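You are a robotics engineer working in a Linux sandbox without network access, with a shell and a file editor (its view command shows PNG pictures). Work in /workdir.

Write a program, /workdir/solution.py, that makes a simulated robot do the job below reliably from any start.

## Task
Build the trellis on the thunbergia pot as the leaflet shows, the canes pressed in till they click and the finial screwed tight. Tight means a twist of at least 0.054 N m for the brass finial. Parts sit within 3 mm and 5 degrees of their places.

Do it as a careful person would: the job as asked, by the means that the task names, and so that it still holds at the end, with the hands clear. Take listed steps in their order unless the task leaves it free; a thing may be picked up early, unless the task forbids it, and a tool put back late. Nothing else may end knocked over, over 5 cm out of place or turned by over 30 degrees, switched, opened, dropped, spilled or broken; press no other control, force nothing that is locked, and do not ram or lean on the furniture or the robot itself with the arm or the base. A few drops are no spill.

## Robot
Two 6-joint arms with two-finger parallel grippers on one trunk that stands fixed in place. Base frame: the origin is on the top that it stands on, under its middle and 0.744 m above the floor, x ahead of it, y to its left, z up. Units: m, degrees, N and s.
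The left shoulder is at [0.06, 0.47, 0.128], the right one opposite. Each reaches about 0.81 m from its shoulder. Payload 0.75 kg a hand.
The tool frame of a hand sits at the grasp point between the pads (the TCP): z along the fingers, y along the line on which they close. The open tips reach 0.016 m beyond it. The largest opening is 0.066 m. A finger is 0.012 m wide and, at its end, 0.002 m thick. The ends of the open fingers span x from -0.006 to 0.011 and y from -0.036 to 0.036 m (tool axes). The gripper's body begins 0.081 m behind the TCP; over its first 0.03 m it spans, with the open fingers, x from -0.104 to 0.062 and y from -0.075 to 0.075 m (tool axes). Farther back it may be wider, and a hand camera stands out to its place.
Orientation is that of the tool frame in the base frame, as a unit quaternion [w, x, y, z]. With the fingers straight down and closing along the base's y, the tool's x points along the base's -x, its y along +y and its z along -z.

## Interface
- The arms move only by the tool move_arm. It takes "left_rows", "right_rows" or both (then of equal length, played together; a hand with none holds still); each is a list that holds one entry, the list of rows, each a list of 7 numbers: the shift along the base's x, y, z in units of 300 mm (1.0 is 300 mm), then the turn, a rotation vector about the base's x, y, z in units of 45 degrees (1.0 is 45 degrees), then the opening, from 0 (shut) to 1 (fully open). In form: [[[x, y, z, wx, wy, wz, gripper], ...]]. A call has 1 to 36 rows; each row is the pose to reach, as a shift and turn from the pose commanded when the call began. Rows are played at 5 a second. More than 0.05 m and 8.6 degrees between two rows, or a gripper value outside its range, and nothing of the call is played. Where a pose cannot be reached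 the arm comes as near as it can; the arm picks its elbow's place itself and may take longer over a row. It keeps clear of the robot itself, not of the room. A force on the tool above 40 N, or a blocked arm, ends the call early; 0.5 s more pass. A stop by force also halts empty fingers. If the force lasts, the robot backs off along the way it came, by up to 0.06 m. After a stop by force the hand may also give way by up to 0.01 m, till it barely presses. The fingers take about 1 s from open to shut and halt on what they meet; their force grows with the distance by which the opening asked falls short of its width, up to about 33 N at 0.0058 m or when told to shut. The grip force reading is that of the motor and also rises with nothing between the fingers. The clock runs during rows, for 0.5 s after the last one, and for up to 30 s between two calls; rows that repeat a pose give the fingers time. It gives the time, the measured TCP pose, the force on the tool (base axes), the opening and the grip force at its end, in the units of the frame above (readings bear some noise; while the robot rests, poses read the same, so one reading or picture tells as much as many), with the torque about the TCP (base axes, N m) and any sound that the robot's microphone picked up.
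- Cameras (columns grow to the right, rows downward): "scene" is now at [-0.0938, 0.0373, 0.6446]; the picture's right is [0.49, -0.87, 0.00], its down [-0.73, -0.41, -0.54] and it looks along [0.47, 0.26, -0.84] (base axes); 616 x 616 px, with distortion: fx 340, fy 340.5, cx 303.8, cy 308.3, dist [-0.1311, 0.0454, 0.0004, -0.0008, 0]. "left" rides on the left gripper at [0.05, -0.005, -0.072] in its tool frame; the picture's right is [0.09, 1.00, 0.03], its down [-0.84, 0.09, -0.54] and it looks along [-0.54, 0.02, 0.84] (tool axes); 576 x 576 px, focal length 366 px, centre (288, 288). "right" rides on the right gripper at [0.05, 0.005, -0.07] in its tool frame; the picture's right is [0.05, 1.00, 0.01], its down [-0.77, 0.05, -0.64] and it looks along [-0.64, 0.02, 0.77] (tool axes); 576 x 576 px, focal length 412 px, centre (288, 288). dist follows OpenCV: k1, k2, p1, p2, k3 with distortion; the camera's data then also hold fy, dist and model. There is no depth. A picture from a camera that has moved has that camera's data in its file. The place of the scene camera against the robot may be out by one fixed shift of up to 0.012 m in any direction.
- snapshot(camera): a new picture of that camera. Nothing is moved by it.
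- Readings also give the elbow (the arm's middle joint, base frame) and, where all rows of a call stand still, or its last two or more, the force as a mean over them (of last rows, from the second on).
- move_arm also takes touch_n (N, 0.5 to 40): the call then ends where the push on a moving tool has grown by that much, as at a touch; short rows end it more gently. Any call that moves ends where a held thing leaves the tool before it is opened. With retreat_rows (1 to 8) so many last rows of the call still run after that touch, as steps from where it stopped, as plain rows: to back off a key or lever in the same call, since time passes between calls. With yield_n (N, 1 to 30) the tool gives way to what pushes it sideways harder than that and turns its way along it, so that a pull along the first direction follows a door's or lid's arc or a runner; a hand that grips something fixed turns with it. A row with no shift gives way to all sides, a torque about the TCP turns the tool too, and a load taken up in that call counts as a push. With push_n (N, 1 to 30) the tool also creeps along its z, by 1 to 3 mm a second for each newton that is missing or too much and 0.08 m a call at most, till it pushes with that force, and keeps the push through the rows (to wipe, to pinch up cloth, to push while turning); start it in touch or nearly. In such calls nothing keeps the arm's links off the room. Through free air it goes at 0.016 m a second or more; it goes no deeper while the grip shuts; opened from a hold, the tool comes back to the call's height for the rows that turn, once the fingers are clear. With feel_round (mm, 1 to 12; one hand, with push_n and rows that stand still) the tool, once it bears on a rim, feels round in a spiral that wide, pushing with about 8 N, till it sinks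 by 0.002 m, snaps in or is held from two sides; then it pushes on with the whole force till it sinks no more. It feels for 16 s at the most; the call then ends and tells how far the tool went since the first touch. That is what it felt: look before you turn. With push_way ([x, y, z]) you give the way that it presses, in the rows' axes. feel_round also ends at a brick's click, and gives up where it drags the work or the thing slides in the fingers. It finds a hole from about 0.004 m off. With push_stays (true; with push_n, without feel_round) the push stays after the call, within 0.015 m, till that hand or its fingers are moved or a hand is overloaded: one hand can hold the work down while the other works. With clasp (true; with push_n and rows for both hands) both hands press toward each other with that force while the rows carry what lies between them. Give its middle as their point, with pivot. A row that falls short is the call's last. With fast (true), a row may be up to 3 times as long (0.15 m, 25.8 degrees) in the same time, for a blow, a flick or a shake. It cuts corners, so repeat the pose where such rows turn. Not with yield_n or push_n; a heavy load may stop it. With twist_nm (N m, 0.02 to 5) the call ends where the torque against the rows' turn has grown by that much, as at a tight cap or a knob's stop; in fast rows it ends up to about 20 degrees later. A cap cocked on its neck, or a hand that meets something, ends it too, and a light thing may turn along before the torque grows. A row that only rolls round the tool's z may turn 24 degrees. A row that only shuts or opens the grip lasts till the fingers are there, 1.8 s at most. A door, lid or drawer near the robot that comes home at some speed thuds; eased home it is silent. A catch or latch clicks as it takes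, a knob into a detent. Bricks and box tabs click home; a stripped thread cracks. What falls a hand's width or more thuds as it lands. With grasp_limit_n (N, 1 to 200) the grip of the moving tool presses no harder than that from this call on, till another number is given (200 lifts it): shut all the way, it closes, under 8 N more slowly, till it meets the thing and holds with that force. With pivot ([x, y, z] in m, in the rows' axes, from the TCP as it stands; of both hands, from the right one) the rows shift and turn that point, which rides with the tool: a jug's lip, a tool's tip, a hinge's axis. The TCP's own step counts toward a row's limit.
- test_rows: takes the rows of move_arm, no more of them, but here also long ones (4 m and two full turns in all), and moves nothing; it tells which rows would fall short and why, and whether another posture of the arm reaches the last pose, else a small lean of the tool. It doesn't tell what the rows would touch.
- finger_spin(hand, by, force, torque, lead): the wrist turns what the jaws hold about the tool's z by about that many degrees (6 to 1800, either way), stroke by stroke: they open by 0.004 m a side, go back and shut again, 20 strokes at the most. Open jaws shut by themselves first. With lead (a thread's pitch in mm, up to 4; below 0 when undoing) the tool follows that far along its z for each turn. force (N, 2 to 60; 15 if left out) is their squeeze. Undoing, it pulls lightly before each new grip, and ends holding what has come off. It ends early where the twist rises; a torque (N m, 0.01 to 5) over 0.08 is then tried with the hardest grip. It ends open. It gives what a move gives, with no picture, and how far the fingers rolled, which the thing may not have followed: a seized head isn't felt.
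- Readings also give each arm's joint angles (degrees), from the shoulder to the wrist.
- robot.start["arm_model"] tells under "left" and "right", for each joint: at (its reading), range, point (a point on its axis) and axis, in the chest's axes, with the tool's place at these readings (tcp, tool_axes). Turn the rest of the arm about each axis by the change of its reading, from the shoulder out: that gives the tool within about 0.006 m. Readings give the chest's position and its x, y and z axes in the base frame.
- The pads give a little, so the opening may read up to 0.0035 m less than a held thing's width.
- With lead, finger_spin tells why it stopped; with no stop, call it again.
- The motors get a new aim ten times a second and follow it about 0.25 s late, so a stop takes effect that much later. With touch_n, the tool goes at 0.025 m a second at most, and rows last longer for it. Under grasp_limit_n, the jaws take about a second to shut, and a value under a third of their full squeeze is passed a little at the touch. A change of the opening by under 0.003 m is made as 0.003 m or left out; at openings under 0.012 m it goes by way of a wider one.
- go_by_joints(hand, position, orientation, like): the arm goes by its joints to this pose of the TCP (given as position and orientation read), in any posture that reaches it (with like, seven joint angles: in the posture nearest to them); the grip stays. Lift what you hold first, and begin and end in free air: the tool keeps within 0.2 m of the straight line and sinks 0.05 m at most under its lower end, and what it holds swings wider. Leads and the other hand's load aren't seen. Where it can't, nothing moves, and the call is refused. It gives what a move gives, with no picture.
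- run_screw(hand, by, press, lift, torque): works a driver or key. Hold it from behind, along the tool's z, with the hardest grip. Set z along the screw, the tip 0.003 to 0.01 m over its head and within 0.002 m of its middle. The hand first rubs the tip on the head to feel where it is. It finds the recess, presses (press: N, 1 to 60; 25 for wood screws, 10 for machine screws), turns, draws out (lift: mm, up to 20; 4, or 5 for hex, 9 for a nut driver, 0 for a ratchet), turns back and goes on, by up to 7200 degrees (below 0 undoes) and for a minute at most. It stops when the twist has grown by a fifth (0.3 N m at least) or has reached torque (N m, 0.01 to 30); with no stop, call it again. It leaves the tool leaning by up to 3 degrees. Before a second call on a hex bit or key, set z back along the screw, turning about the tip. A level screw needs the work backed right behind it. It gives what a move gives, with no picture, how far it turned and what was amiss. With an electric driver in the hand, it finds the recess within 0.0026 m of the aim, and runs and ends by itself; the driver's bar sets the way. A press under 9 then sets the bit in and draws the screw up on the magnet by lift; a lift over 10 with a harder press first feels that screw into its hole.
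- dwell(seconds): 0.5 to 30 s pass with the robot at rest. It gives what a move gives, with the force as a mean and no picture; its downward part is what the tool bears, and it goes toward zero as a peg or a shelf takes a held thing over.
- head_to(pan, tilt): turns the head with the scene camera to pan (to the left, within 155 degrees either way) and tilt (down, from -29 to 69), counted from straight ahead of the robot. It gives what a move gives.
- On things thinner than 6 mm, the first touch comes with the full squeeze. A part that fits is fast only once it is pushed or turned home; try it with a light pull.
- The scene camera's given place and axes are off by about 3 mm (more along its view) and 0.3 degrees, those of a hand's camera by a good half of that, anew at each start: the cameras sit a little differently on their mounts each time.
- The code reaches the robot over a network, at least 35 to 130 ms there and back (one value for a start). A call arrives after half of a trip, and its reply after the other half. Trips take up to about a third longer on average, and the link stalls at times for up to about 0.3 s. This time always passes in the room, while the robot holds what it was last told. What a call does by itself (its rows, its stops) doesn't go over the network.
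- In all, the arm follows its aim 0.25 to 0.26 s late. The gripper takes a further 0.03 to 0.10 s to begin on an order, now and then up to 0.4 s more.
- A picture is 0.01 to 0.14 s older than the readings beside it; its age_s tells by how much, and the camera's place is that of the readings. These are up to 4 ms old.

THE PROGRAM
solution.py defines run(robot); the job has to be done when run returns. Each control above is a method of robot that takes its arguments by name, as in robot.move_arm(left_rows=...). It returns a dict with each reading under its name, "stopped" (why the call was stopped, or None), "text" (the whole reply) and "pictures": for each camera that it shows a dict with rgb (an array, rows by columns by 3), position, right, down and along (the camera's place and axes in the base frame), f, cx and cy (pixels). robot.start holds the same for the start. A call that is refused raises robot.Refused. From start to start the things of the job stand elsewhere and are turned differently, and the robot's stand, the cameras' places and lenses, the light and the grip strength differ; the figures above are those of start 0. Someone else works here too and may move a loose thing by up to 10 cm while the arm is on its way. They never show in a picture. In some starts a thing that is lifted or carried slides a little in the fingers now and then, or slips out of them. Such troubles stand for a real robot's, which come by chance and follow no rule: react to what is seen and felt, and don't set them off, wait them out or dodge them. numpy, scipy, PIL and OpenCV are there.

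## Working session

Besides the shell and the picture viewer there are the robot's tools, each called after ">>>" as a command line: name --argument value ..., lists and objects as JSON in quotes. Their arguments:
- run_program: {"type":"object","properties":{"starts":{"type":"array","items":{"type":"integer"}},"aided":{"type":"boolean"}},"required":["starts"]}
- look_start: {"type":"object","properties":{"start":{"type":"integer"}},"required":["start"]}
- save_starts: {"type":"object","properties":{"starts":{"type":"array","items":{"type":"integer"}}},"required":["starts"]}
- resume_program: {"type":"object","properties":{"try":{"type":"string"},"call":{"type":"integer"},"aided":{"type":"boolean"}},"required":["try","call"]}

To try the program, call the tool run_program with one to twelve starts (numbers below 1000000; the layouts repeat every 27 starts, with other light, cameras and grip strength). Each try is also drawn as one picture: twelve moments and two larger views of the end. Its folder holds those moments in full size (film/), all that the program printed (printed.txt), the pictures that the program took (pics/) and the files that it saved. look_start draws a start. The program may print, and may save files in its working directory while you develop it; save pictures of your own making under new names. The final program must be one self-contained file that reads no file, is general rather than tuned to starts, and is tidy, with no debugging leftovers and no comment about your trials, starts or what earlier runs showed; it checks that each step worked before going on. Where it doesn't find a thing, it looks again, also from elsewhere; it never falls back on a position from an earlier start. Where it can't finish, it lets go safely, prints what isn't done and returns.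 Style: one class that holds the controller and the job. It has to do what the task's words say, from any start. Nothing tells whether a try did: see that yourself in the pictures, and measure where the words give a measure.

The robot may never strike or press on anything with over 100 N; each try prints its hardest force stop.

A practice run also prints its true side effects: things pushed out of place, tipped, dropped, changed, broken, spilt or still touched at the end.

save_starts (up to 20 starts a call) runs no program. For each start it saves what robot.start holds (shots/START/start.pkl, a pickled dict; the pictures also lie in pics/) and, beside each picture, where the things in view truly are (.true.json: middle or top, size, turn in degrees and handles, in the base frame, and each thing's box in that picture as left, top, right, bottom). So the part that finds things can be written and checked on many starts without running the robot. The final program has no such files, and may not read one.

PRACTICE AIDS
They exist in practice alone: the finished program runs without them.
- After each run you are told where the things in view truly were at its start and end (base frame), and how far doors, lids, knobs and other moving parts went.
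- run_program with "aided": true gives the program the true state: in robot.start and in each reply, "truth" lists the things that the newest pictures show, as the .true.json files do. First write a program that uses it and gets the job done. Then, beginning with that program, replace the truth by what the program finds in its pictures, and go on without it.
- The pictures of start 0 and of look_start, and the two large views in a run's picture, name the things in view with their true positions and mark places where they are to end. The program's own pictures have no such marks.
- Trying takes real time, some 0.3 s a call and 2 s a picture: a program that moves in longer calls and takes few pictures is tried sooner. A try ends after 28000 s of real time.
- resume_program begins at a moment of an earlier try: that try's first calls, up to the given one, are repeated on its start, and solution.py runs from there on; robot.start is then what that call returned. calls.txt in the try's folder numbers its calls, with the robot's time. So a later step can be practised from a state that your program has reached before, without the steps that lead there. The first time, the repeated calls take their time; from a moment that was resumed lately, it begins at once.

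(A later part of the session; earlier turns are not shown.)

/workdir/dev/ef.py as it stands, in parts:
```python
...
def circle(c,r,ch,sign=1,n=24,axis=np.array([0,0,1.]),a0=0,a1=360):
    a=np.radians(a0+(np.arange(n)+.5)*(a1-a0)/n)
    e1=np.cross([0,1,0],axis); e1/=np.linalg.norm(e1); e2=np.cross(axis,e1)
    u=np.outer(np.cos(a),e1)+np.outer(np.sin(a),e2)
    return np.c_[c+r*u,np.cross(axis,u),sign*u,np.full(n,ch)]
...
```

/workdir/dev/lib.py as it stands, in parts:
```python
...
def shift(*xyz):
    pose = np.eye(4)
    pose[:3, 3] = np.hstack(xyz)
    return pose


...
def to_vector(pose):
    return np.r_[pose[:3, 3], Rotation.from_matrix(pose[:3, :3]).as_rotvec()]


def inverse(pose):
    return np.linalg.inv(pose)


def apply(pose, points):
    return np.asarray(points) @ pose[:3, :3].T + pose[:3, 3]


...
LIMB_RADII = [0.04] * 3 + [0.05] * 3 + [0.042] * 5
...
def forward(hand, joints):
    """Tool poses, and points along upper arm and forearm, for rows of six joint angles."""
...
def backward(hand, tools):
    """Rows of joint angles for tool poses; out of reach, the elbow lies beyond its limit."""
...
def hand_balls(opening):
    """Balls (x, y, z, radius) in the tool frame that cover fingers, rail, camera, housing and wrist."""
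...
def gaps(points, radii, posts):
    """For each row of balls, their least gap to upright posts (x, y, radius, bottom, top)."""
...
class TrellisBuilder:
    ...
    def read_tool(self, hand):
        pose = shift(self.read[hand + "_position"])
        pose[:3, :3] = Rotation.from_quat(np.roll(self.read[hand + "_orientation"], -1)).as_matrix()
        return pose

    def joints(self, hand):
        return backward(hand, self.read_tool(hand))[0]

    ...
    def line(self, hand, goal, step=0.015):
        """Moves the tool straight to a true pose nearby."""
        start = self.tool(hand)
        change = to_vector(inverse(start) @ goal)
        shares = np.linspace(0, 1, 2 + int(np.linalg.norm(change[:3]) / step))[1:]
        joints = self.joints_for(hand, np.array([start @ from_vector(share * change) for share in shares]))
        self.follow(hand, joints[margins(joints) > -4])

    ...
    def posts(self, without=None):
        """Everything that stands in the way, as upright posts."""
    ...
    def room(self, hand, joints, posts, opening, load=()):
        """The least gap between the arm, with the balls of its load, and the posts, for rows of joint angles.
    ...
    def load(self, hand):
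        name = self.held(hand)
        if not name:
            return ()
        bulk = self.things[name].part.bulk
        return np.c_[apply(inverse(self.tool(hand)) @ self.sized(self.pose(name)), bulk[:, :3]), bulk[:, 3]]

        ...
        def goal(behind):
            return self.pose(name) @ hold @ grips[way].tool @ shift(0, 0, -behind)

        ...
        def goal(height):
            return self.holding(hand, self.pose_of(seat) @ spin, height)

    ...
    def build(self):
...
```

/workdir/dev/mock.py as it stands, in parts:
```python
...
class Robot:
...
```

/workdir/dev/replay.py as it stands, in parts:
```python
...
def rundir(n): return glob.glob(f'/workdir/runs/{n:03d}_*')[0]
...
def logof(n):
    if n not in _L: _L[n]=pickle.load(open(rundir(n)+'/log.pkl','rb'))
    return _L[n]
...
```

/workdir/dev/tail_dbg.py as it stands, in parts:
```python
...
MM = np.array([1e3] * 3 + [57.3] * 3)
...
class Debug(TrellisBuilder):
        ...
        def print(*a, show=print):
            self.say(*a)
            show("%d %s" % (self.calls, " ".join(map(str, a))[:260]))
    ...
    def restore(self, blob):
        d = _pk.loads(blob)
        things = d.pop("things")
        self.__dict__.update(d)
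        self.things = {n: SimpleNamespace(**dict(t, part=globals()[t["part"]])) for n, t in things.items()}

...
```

View /workdir/dev/m0.png

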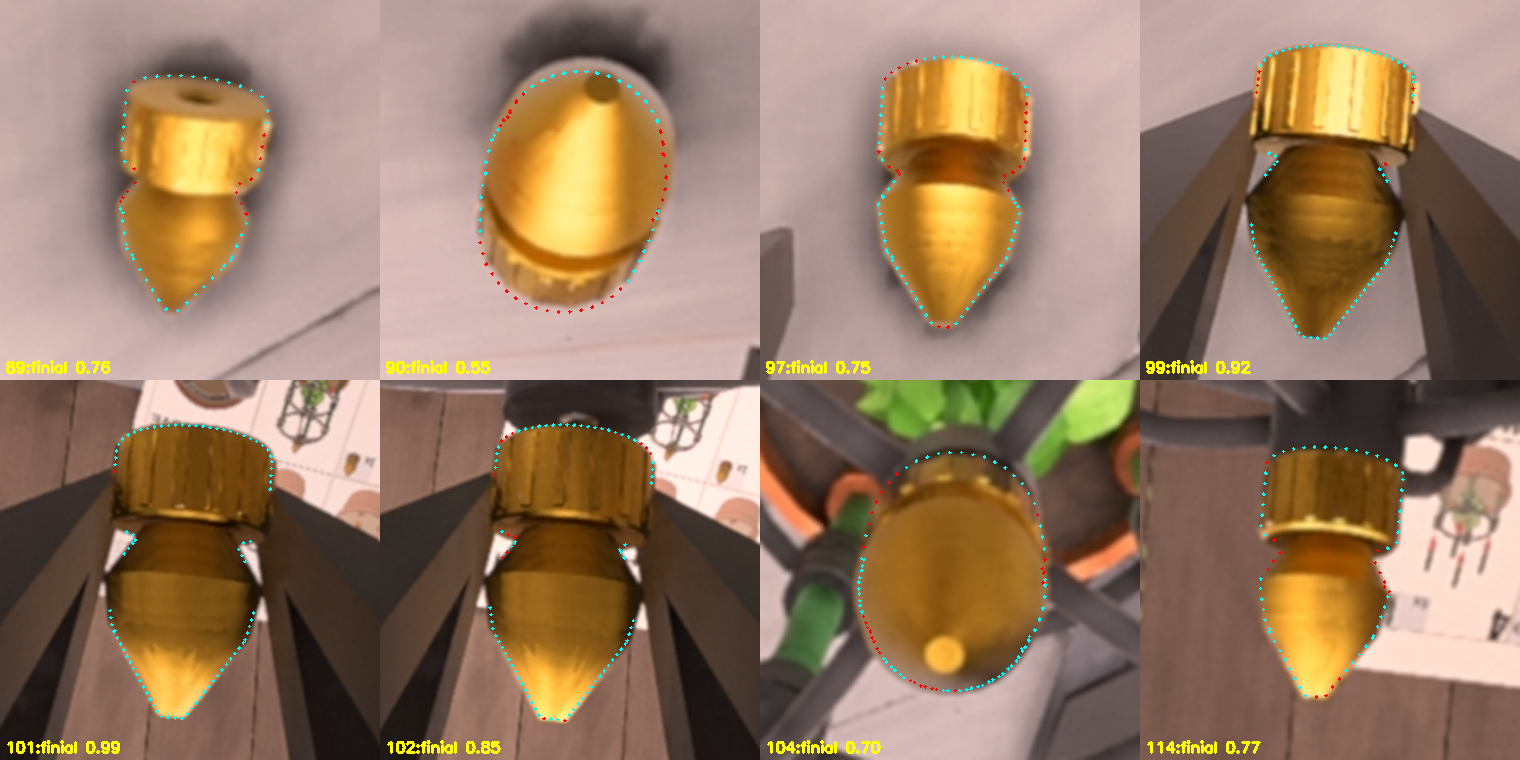

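```bash
cd /workdir/dev && cat > t33.py <<'EOF'
from mock import *
def culprit(s,hand,q,op):
    tools,limbs=forward(hand,q); bulk=hand_balls(op); pts=np.vstack([apply(tools[0],bulk[:,:3]),limbs[0]]); rad=np.r_[bulk[:,3],LIMB_RADII]; po=s.posts()
    g=np.array([gaps(pts[:,None],rad[:,None],p[None]) for p in po]); i,j=np.unravel_index(g.argmin(),g.shape); return (g.min()*1e3).round(1),(po[i]*1e3).round(),j,len(bulk),(pts[j]*1e3).round()
class M2(M):
    def route(s,hand,goal):
        op=max(s.opening[hand],s.read[hand+'_opening'])
        if s.room(hand,goal[None],s.posts(),op,s.load(hand))[0]<.004:
            for h in (0,.02,.04,.06,.1,.15): print(h,*culprit(s,hand,backward(hand,shift(0,0,h)@forward(hand,goal)[0][0]),op))
        return super().route(hand,goal)
if __name__=='__main__':
  r=Robot(); r.start=pickle.load(open(f'/workdir/shots/6/start.pkl','rb')); b=M2(r); b.out=[]; b.ncalls=0; b.grasp=0; b.rng=None
  b.build()
EOF
OMP_NUM_THREADS=1 python3 t33.py; cd ../runs/024_start0;  cut -c1-170 trace.txt | sed -n '/STEP the hoop/,/STEP the second/p;/STEP the crown/,/STEP the finial/p'
```

```text
0 1.5 [  289.   157.    82. -1000.    74.] 27 30 [269. 273.  78.]
0.02 8.3 [  289.   157.    82. -1000.    74.] 27 30 [269. 273.  98.]
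0.04 9.9 [  291.   220.    10. -1000.   235.] 40 30 [261. 274. 235.]
0.06 13.4 [  291.   220.    10. -1000.   150.] 27 30 [269. 273. 138.]
0.1 13.4 [  291.   220.    10. -1000.   235.] 27 30 [269. 273. 178.]
0.15 13.4 [  291.   220.    10. -1000.   235.] 27 30 [269. 273. 228.]
Setback with the finial on the crown: the left arm finds no free way
0 2.2 [  291.   220.    10. -1000.   235.] 40 30 [277. 272. 180.]
0.02 2.2 [  291.   220.    10. -1000.   235.] 40 30 [277. 272. 200.]
0.04 2.2 [  291.   220.    10. -1000.   235.] 40 30 [277. 272. 220.]
0.06 2.4 [  291.   220.    10. -1000.   235.] 40 30 [277. 272. 240.]
0.1 20.4 [  291.   214.     4. -1000.   252.] 40 30 [277. 272. 280.]
0.15 25.5 [  236.   190.     4. -1000.   233.] 25 30 [200. 219. 248.]
The trellis is built.
 144  254.9 STEP the hoop on the canes
 144  254.9   travel left [518. 457.  69.] tilt 0 q [  2.  24.  86.  -2.  70. -86.]
 147  262.6   v039 left hoop ok share 0.86 n 204 surprise 5.6 moved [-0.7  1.3 -1.8  0.1  0.2 -0.3] | est-truth [ 2.6 -0.4 -1.3] lean 0.2/0
 148  264.3   settle [ 0.5 -0.3 -0.5]
 150  266.2   v040 left hoop ok share 0.92 n 285 surprise 0.9 moved [ 0.1 -0.  -0.3  0.1  0.1  0.1] | est-truth [ 2.7 -0.4 -1.4] lean 0.2/0
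 152  269.3   settle [ 0.1  1.  -0.5] [ 0.1  0.9 -0.5]
 153  270.8   opening 0.0 -> 20.9 32.8
 155  272.6   v041 left hoop ok share 0.96 n 216 surprise 1.5 moved [-0.4 -0.  -0.1  0.3  0.5 -0. ] | est-truth [ 3.  -1.5 -0.9] lean 0.9/0
 155  272.6   travel left [307. 259. 205.] tilt 0 q [ 41.  -7. 102.  -2.  85. -71.]
 158  279.3   v042 left hoop ok share 0.94 n 212 surprise 0.5 moved [ 0.3  0.  -1.  -0.1 -0.7  0.1] | est-truth [ 3.8 -0.8 -1.5] lean 1.3/1
 158  279.3   v042 left pot ok share 0.93 n 57 surprise 0.3 moved [-0.5 -0.2 -0.2 -0.   0.   0. ] | est-truth [ 3.1 -1.  -0.7] lean 0.1/0
 159  281.8   settle [ 1.1 -0.1 -1.7]
 160  281.8   v043 left hoop ok share 0.93 n 212 surprise 0.3 moved [ 0.1 -0.1 -0.  -0.1 -0.1  0. ] | est-truth [ 3.5 -0.3 -2.1] lean 0.5/1
 160  281.8   v043 left pot ok share 0.98 n 53 surprise 0.2 moved [ 0.   0.1  0.1  0.   0.  -0. ] | est-truth [ 3.2 -1.  -0.7] lean 0.1/0
 165  289.7   settle [-1.3  0.6  1.5] [ 0.7 -0.8 -0.1] [-1.   0.7 -0.3] [ 1.  -0.6 -0.4] [ 0.2  0.6 -0.2]
 167  294.3   call move_arm {'push_n': 12}  |  F [0.3, 0.9, 11.4] op 0.0209
 168  294.3   v044 left hoop ok share 0.95 n 215 surprise 0.8 moved [ 0.1  0.   0.   0.6 -0.1  0.1] | est-truth [ 3.  -0.9 -2.4] lean 0.8/0
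 168  294.3   v044 left pot ok share 0.98 n 45 surprise 0.1 moved [-0.1  0.4  0.4  0.  -0.   0. ] | est-truth [ 3.2 -1.  -0.7] lean 0.1/0
 168  294.3   offset hoop 0.3 -1.1 0.9
 169  297.6   opening 28.9 -> 28.9 0.0
 171  299.4   v045 left pot ok share 1.00 n 83 surprise 0.3 moved [-0.  -0.  -0.2  0.1 -0.   0.1] | est-truth [ 3.1 -1.  -0.7] lean 0.1/0
 171  299.4   v045 left hoop ok share 0.86 n 222 surprise 0.2 moved [-0.3  0.3  0.7 -0.4  0.3 -0. ] | est-truth [ 2.9 -0.9 -2.2] lean 0.4/0
 171  299.4   offset hoop 0.2 -0.4 0.5
 171  299.4 STEP the first cane in the hoop
 171  299.4   travel left [117.  63. 123.] tilt 0 q [83. 12. 94. -2. 75. 67.]
 174  306.2   v046 left cane 2 ok share 0.98 n 79 surprise 1.5 moved [ 0.1 -0.2  0.3 -0.1  0.6 -0.3] | est-truth [ 3.2 -1.2 -0.3] lean 0.2/0
 175  308.0   settle [-1.6 -0.6 -1. ]
 177  309.8   v047 left cane 2 ok share 0.97 n 113 surprise 3.3 moved [-0.8 -0.   0.7 -0.   0.3  0.6] | est-truth [ 2.8 -1.2  0.1] lean 0.4/0
 179  312.9   settle [ 0.8 -1.3 -0. ] [ 0.3 -0.7  0.9]
 180  314.4   opening 0.0 -> 10.3 32.2
 182  316.2   v048 left cane 2 ok share 0.95 n 77 surprise 2.4 moved [ 0.8  0.9  0.6  0.8 -0.2 -0.1] | est-truth [ 3.6 -0.9  0.1] lean 0.8/1
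 182  316.2   travel left [308. 263. 270.] tilt 1 q [40. -7. 90. -2. 97. 95.]
 184  321.5   v049 left cane 2 ok share 0.90 n 72 surprise 2.3 moved [-0.2 -0.1 -0.5  0.   0.2  0.1] | est-truth [ 4.1 -0.8 -1. ] lean 0.9/2
 184  321.5   v049 left pot ok share 0.95 n 110 surprise 0.2 moved [ 0.1  0.4 -0.1  0.   0.  -0.1] | est-truth [ 3.2 -1.  -0.7] lean 0.1/0
 184  321.5   v049 left hoop ok share 0.84 n 268 surprise 1.7 moved [-0.2 -0.3  0.3  0.2  0.5 -0. ] | est-truth [ 2.9 -1.2 -1.9] lean 0.1/0
 185  323.6   settle [-0.4  0.5  1.4]
 186  323.6   v050 left cane 2 ok share 0.94 n 73 surprise 0.5 moved [ 0.1 -0.  -0.3 -0.  -0.1 -0. ] | est-truth [ 3.9 -0.  -1.2] lean 0.1/1
 186  323.6   v050 left pot ok share 0.93 n 97 surprise 0.4 moved [-0.1  0.2 -0.1 -0.   0.   0. ] | est-truth [ 3.2 -1.  -0.7] lean 0.2/0
 186  323.6   v050 left hoop ok share 0.90 n 235 surprise 0.4 moved [-0.1 -0.1 -0.  -0.   0.1 -0. ] | est-truth [ 2.9 -1.2 -1.8] lean 0.2/0
 193  334.2   settle [ 0.1 -0.5 -4.9] [-1.2  1.3  2. ] [ 0.3 -0.9  0.5] [-0.9  0.3 -1.9] [ 1.  -0.   0.8] [ 1.2 -0.7  2.7] [-1.6  0.1 -1.1]
 195  338.8   call move_arm {'push_n': 10}  |  F [1.4, -1.5, 12.9] op 0.0103
 196  338.8   v051 left cane 2 ok share 0.68 n 54 surprise 0.8 moved [ 2.  -0.2  2.3 -0.5 -2.6  0.1] | est-truth [ 3.4 -0.6  0.8] lean 2.9/2
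 196  338.8   v051 left pot ok share 0.93 n 66 surprise 0.1 moved [-0.2  0.4  0.   0.2  0.1 -0. ] | est-truth [ 3.2 -1.1 -0.7] lean 0.2/0
 196  338.8   v051 left hoop ok share 0.88 n 162 surprise 0.2 moved [-0.   0.1  0.  -0.   0.1 -0. ] | est-truth [ 2.9 -1.2 -1.8] lean 0.2/0
 196  338.8   offset cane 2 2.3 2.9 3.0
 197  341.5   opening 19.6 -> 19.4 0.1
 199  343.5   v052 left pot ok share 0.97 n 105 surprise 0.2 moved [-0.1  0.2  0.1 -0.   0.   0.1] | est-truth [ 3.2 -1.  -0.7] lean 0.2/0
 199  343.5   v052 left hoop ok share 0.90 n 240 surprise 0.5 moved [ 0.  -0.1 -0.1  0.   0.  -0.1] | est-truth [ 2.9 -1.2 -1.8] lean 0.2/0
 199  343.5   v052 left cane 2 ok share 0.96 n 78 surprise 9.3 moved [-2.2  0.6 -4.   2.7  2.6 -0. ] | est-truth [ 4.  -0.  -3.2] lean 1.0/0
 199  343.5   travel left [310. 264. 277.] tilt 0 q [ 40.  -6.  88.  -2. 100.  99.]
 201  346.7   v053 left cane 2 ok share 0.96 n 76 surprise 2.1 moved [-0.2  0.2  1.5 -0.2 -0.4  0.2] | est-truth [ 3.5 -0.4 -1.7] lean 0.6/0
 202  348.4   opening 0.0 -> 0.0 23.6
 203  350.0   settle [-0.1  0.1  1.4]
 205  355.1   call move_arm {'push_n': 28}  | heard: snap F [2.2, -1.6, 31.9] op 0.0
 206  356.7 STEP the second cane in the hoop
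 296  506.1 STEP the crown on the canes
 296  506.1   travel left [603. 330.  98.] tilt 10 q [ 13.  37.  59.   3.  76. -25.]
 299  513.6   v077 left crown ok share 0.81 n 579 surprise 10.5 moved [ 2.3  1.2 -3.1  0.1  0.1  0.1] | est-truth [ 3.2 -2.9 -0.9] lean 0.1/0
 300  515.4   settle [-0.6  0.2 -0.7]
 302  517.3   v078 left crown ok share 0.89 n 632 surprise 0.4 moved [ 0.   0.  -0.2  0.1  0.   0. ] | est-truth [ 3.3 -2.9 -1. ] lean 0.1/0
 306  523.3   settle [-0.6  1.3 -3.5] [ 1.2 -1.   0.2] [-1.1  1.  -3.1] [ 0.3 -1.  -1. ]
 307  524.7   opening 0.0 -> 22.0 33.3
 309  526.6   v079 left crown ok share 0.92 n 567 surprise 0.4 moved [ 0.3 -0.1 -0.6  0.1  0.   0.1] | est-truth [ 3.2 -2.4 -1.9] lean 0.4/0
 309  526.6   travel left [247. 281. 324.] tilt 10 q [ 43. -21.  93.   3. 100. -23.]
 312  533.6   v080 left crown ok share 0.91 n 560 surprise 0.7 moved [ 0.  -0.2  0.1  0.   0.   0. ] | est-truth [ 4.9 -1.6 -1.8] lean 0.5/1
 312  533.6   v080 left pot ok share 0.92 n 87 surprise 0.2 moved [-0.3 -0.1 -0.2 -0.   0.  -0.1] | est-truth [ 3.8 -1.6 -0.7] lean 0.3/0
 312  533.6   v080 left hoop ok share 0.97 n 264 surprise 2.1 moved [ 0.4  0.1 -0.5 -0.1  0.1 -0.1] | est-truth [ 4.  -1.5 -1.6] lean 0.2/0
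 313  536.1   settle [-1.   1.1 -0.1]
 314  536.1   v081 left crown ok share 0.90 n 540 surprise 1.3 moved [-0.2  0.1  0.2  0.   0.  -0. ] | est-truth [ 4.3 -1.3 -0.5] lean 0.3/0
 314  536.1   v081 left pot ok share 0.96 n 85 surprise 0.7 moved [-0.4 -0.4  0.1 -0.1  0.1  0. ] | est-truth [ 4.1 -1.5 -0.6] lean 0.3/0
 314  536.1   v081 left hoop ok share 0.95 n 270 surprise 0.3 moved [ 0.1  0.1  0.  -0.  -0.  -0. ] | est-truth [ 4.  -1.5 -1.6] lean 0.2/0
 315  538.4   settle [ 0.4  0.  -0. ]
 317  543.0   call move_arm {'push_n': 12}  |  F [2.5, -1.7, 13.9] op 0.022
 318  543.0   v082 left crown ok share 0.93 n 483 surprise 0.8 moved [-1.3  0.4  0.3  0.9  2.  -0.2] | est-truth [ 4.  -1.7 -0.6] lean 0.2/0
 318  543.0   v082 left pot ok share 0.98 n 79 surprise 0.0 moved [ 0.1  0.2  0.1 -0.  -0.   0. ] | est-truth [ 4.2 -1.4 -0.6] lean 0.3/0
 318  543.0   v082 left hoop ok share 0.95 n 251 surprise 0.2 moved [-0.   0.1  0.  -0.1 -0.  -0. ] | est-truth [ 4.  -1.4 -1.6] lean 0.2/0
 318  543.0   offset crown 0.7 1.4 0.2
 319  546.1   opening 31.0 -> 31.2 0.1
 321  548.3   v083 left pot ok share 0.87 n 62 surprise 0.4 moved [-0.3 -0.4 -0.2 -0.   0.   0.1] | est-truth [ 4.1 -1.5 -0.6] lean 0.3/0
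 321  548.3   v083 left hoop ok share 0.90 n 135 surprise 0.5 moved [ 0.2  0.1 -0.2 -0.1  0.  -0. ] | est-truth [ 4.1 -1.5 -1.6] lean 0.2/0
 321  548.3   v083 left crown ok share 0.93 n 544 surprise 0.1 moved [ 0.2  0.2  0.  -0.2 -0.  -0.1] | est-truth [ 4.2 -1.  -0.6] lean 0.2/0
 321  548.3   offset crown 0.5 1.4 0.1
 321  548.3 STEP the finial on the crown
```

```bash
cd /workdir/dev && cat > t34.py <<'EOF'
import pickle,sys,glob,numpy as np
import matplotlib
EOF
python3 t34.py 2>&1 | tail -1; cat > t34.py <<'EOF'
import pickle,sys,glob,numpy as np,cv2
np.set_printoptions(suppress=True,precision=2,linewidth=200)
M=[m for r in sys.argv[1:] for f in glob.glob(f'/workdir/runs/{int(r):03d}_*/moves.pkl') for m in pickle.load(open(f,'rb'))]
rows=[]
for h,q0,w0,sl,wp,q1,w1,st in M:
    if len(wp): rows.append(np.stack([np.degrees(wp[-1]-q0),w0,w1,np.degrees(sl),np.degrees(q1-wp[-1]),np.full(6,st),np.full(6,abs(np.degrees(wp[-1]-q0)).max())],1))
R=np.array(rows); im=np.full((800,1500,3),255,np.uint8)
for j in range(6):
    r=R[:,j]; ox,oy=250+500*(j%3),200+400*(j//3); sc=[300,120,200,300,300,300][j]
    cv2.line(im,(ox-240,oy),(ox+240,oy),(0,0,0)); cv2.line(im,(ox-200,oy-190),(ox-200,oy+190),(0,0,0)); cv2.putText(im,'j%d full=%.2f deg'%(j,190/sc),(ox,oy-170),0,.5,(0,0,0))
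    for d,w0,w1,sl,e,st,mx in r:
        x=ox-200+min(440,abs(d)*sc); col=(255,0,0) if w0==w1 else (0,0,255) if w0==-w1 else (0,160,0)
        cv2.circle(im,(int(x),int(oy-np.clip(e*w1*sc,-190,190))),3,col,-1 if mx<3 else 1)
    for nm,k in (('same',r[:,1]==r[:,2]),('rev',r[:,1]==-r[:,2])):
        for sz,kk in (('small',r[:,6]<3),('big',r[:,6]>=3)):
            e=(r[:,4]*r[:,2])[k&kk]; print(j,nm,sz,len(e),'%.3f %.3f'%(np.median(e),e.std()),end=' | ')
    print()
cv2.imwrite('m0.png',im)
EOF
python3 t34.py 24
```

```text
ModuleNotFoundError: No module named 'matplotlib'
0 same small 54 0.051 0.158 | 0 same big 54 0.001 0.310 | 0 rev small 61 0.003 0.182 | 0 rev big 48 0.000 0.706 | 
1 same small 58 0.019 0.203 | 1 same big 52 -0.034 0.570 | 1 rev small 57 0.108 0.316 | 1 rev big 37 -0.076 0.725 | 
2 same small 59 0.007 0.238 | 2 same big 46 0.095 0.458 | 2 rev small 56 0.040 0.251 | 2 rev big 43 -0.253 1.130 | 
3 same small 62 0.069 0.195 | 3 same big 58 0.000 0.689 | 3 rev small 53 0.061 0.166 | 3 rev big 49 0.000 0.503 | 
4 same small 59 0.079 0.209 | 4 same big 49 0.032 0.459 | 4 rev small 56 0.012 0.207 | 4 rev big 40 -0.418 0.941 | 
5 same small 55 0.161 0.310 | 5 same big 55 0.000 0.925 | 5 rev small 60 -0.002 0.265 | 5 rev big 50 0.000 0.498 | 
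```

View /workdir/dev/m0.png

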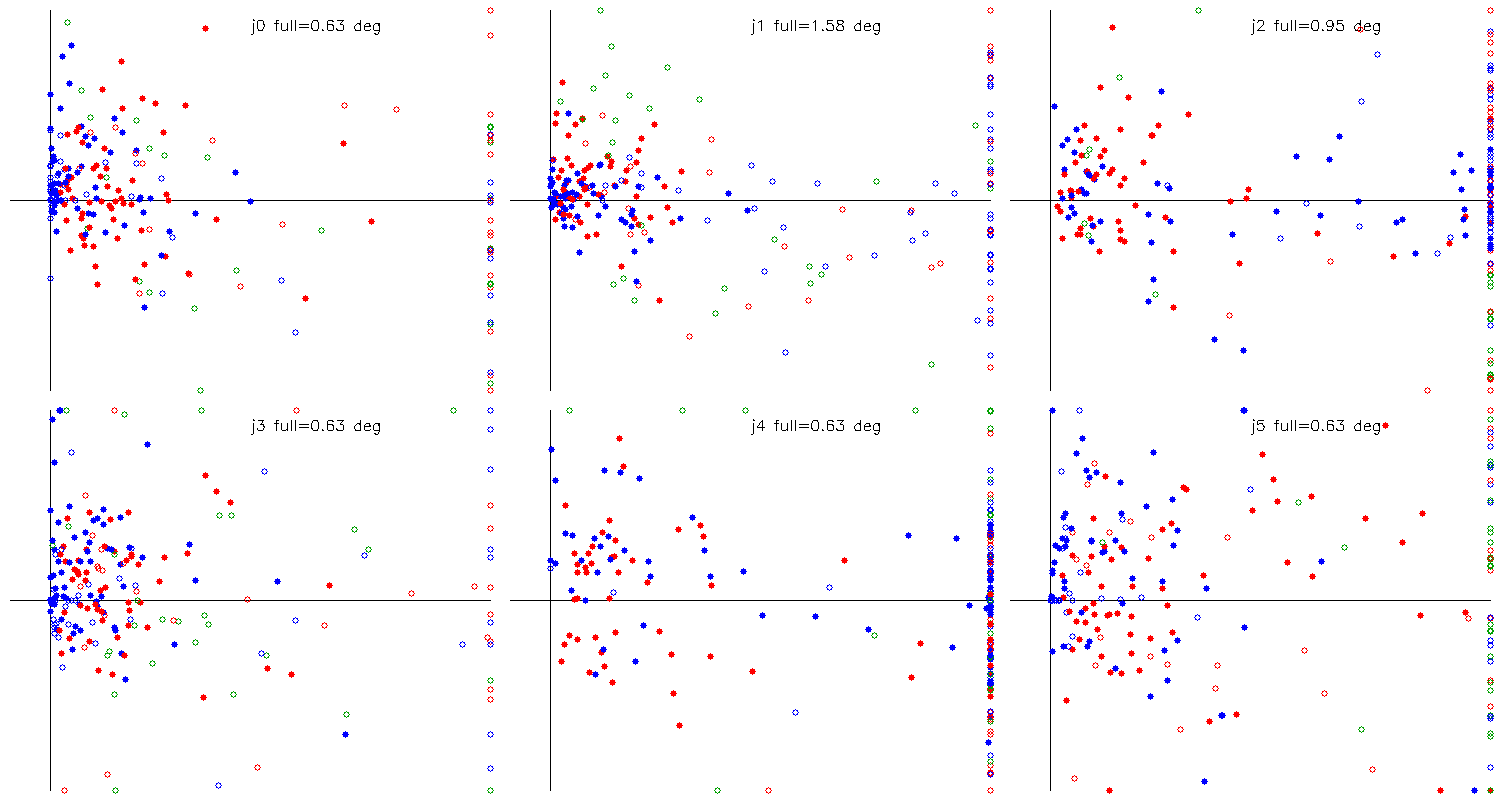

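```bash
cd /workdir/dev && cat > t35.py <<'EOF'
from replay import *
L=logof(24); D=[];E=[];F=[]
for e in L:
    if e[1]!='left': continue
    s=Debug.__new__(Debug); s.restore(e[5]); s.read=e[3]
    q=np.radians(np.delete(e[3]['left_joint angles'],2))
    p=e[2]; u,_,vt=np.linalg.svd(np.array([p['right'],p['down'],p['along']]).T); P=shift(p['position']); P[:3,:3]=u@vt
    T=P@inverse(s.mount['left']); qc=backward('left',T)[0]
    D.append(np.degrees(s.joints('left')-q)); E.append(np.degrees(qc-s.joints('left'))*np.where(s.way['left']==0,np.nan,s.way['left'])); F.append(to_vector(inverse(s.read_tool('left'))@T)*MM)
D=np.array(D);E=np.array(E);F=np.array(F)
print(D.mean(0),D.std(0)); print(np.nanmean(E,0),np.nanstd(E,0)); print(F.mean(0),F.std(0)); print(L[5][2],L[5][6])
M=pickle.load(open(rundir(24)+'/moves.pkl','rb'))
for i,m in enumerate(M):
    if m[7] and 92<i<112: print(i,np.degrees(m[4][-1]-m[1]),(m[2]==m[6]).astype(int),np.degrees(m[5]-m[1]),np.degrees(m[3]))
EOF
python3 t35.py
```

```text
[ 0.01 -0.1   0.06 -0.02  0.03  0.05] [0.1  0.05 0.06 0.1  0.08 0.11]
[-0.02  0.01  0.01 -0.02  0.    0.02] [0.15 0.08 0.1  0.15 0.1  0.18]
[ 0.15 -0.11 -0.   -0.04 -0.07 -0.05] [0.17 0.16 0.17 0.05 0.05 0.04]
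{'position': array([0.1 , 0.03, 0.15]), 'right': array([ 0.2 ,  0.98, -0.01]), 'down': array([ 0.82, -0.17,  0.55]), 'along': array([ 0.54, -0.12, -0.83]), 'f': 366.3, 'cx': 288.0, 'cy': 288.0, 'age_s': 0.021} 
96 [-0.64 -0.79  2.    1.46 -3.23 -1.08] [0 0 1 0 1 0] [-0.35 -0.52  1.81  1.33 -3.09 -0.51] [0.08 0.88 0.54 0.07 0.24 0.05]
98 [-0.06  0.41 -0.69  0.25  0.51 -0.01] [1 1 0 1 0 1] [-0.16  0.7  -1.12  0.29  0.72 -0.88] [0.13 1.   0.54 0.09 0.24 0.14]
99 [ 0.11 -0.29  0.43 -0.05 -0.21  0.87] [0 0 0 0 0 0] [ 0.06 -0.39  0.4  -0.01 -0.36  1.22] [0.13 1.   0.47 0.09 0.21 0.14]
102 [-0.37 -0.02  3.72  0.29 -2.71 -0.59] [1 1 1 1 1 0] [-0.44 -0.35  3.81  0.33 -2.74 -0.8 ] [0.13 0.99 0.45 0.09 0.21 0.09]
103 [-0.03  0.21  2.31  0.1  -2.21  0.14] [1 0 1 1 1 0] [-0.08  0.84  2.56  0.23 -2.44  0.13] [0.13 0.99 0.45 0.09 0.21 0.05]
104 [ 0.05 -0.63 -0.25 -0.12  0.23  0.01] [0 0 0 0 0 1] [ 0.16 -0.79 -0.47 -0.29  0.77  0.11] [0.13 0.89 0.45 0.09 0.21 0.05]
105 [-0.11  0.16  0.22  0.17 -0.54 -0.1 ] [0 0 0 0 0 0] [ 0.01  0.18  0.09  0.13 -0.59  0.03] [0.12 0.87 0.41 0.07 0.12 0.05]
106 [-0.12 -0.03  0.13  0.04  0.05 -0.13] [1 1 1 1 0 1] [-0.   -0.02  0.49 -0.02 -0.1   0.01] [0.14 0.86 0.43 0.07 0.11 0.08]
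107 [-0.12 -0.01 -0.35  0.07  0.15 -0.14] [1 1 0 1 1 1] [-0.33  0.17 -0.71  0.19  0.36 -0.33] [0.14 0.86 0.43 0.07 0.14 0.08]
108 [ 0.21 -0.18  0.35 -0.12 -0.21  0.19] [0 0 0 0 0 0] [ 0.15 -0.46  0.15 -0.1  -0.35  0.14] [0.14 0.86 0.37 0.07 0.14 0.08]
109 [ 0.06  0.29  0.2  -0.03  0.14  0.05] [1 0 1 1 0 1] [ 0.45  0.37  0.32 -0.29  0.32  0.34] [0.15 0.81 0.41 0.08 0.11 0.08]
```

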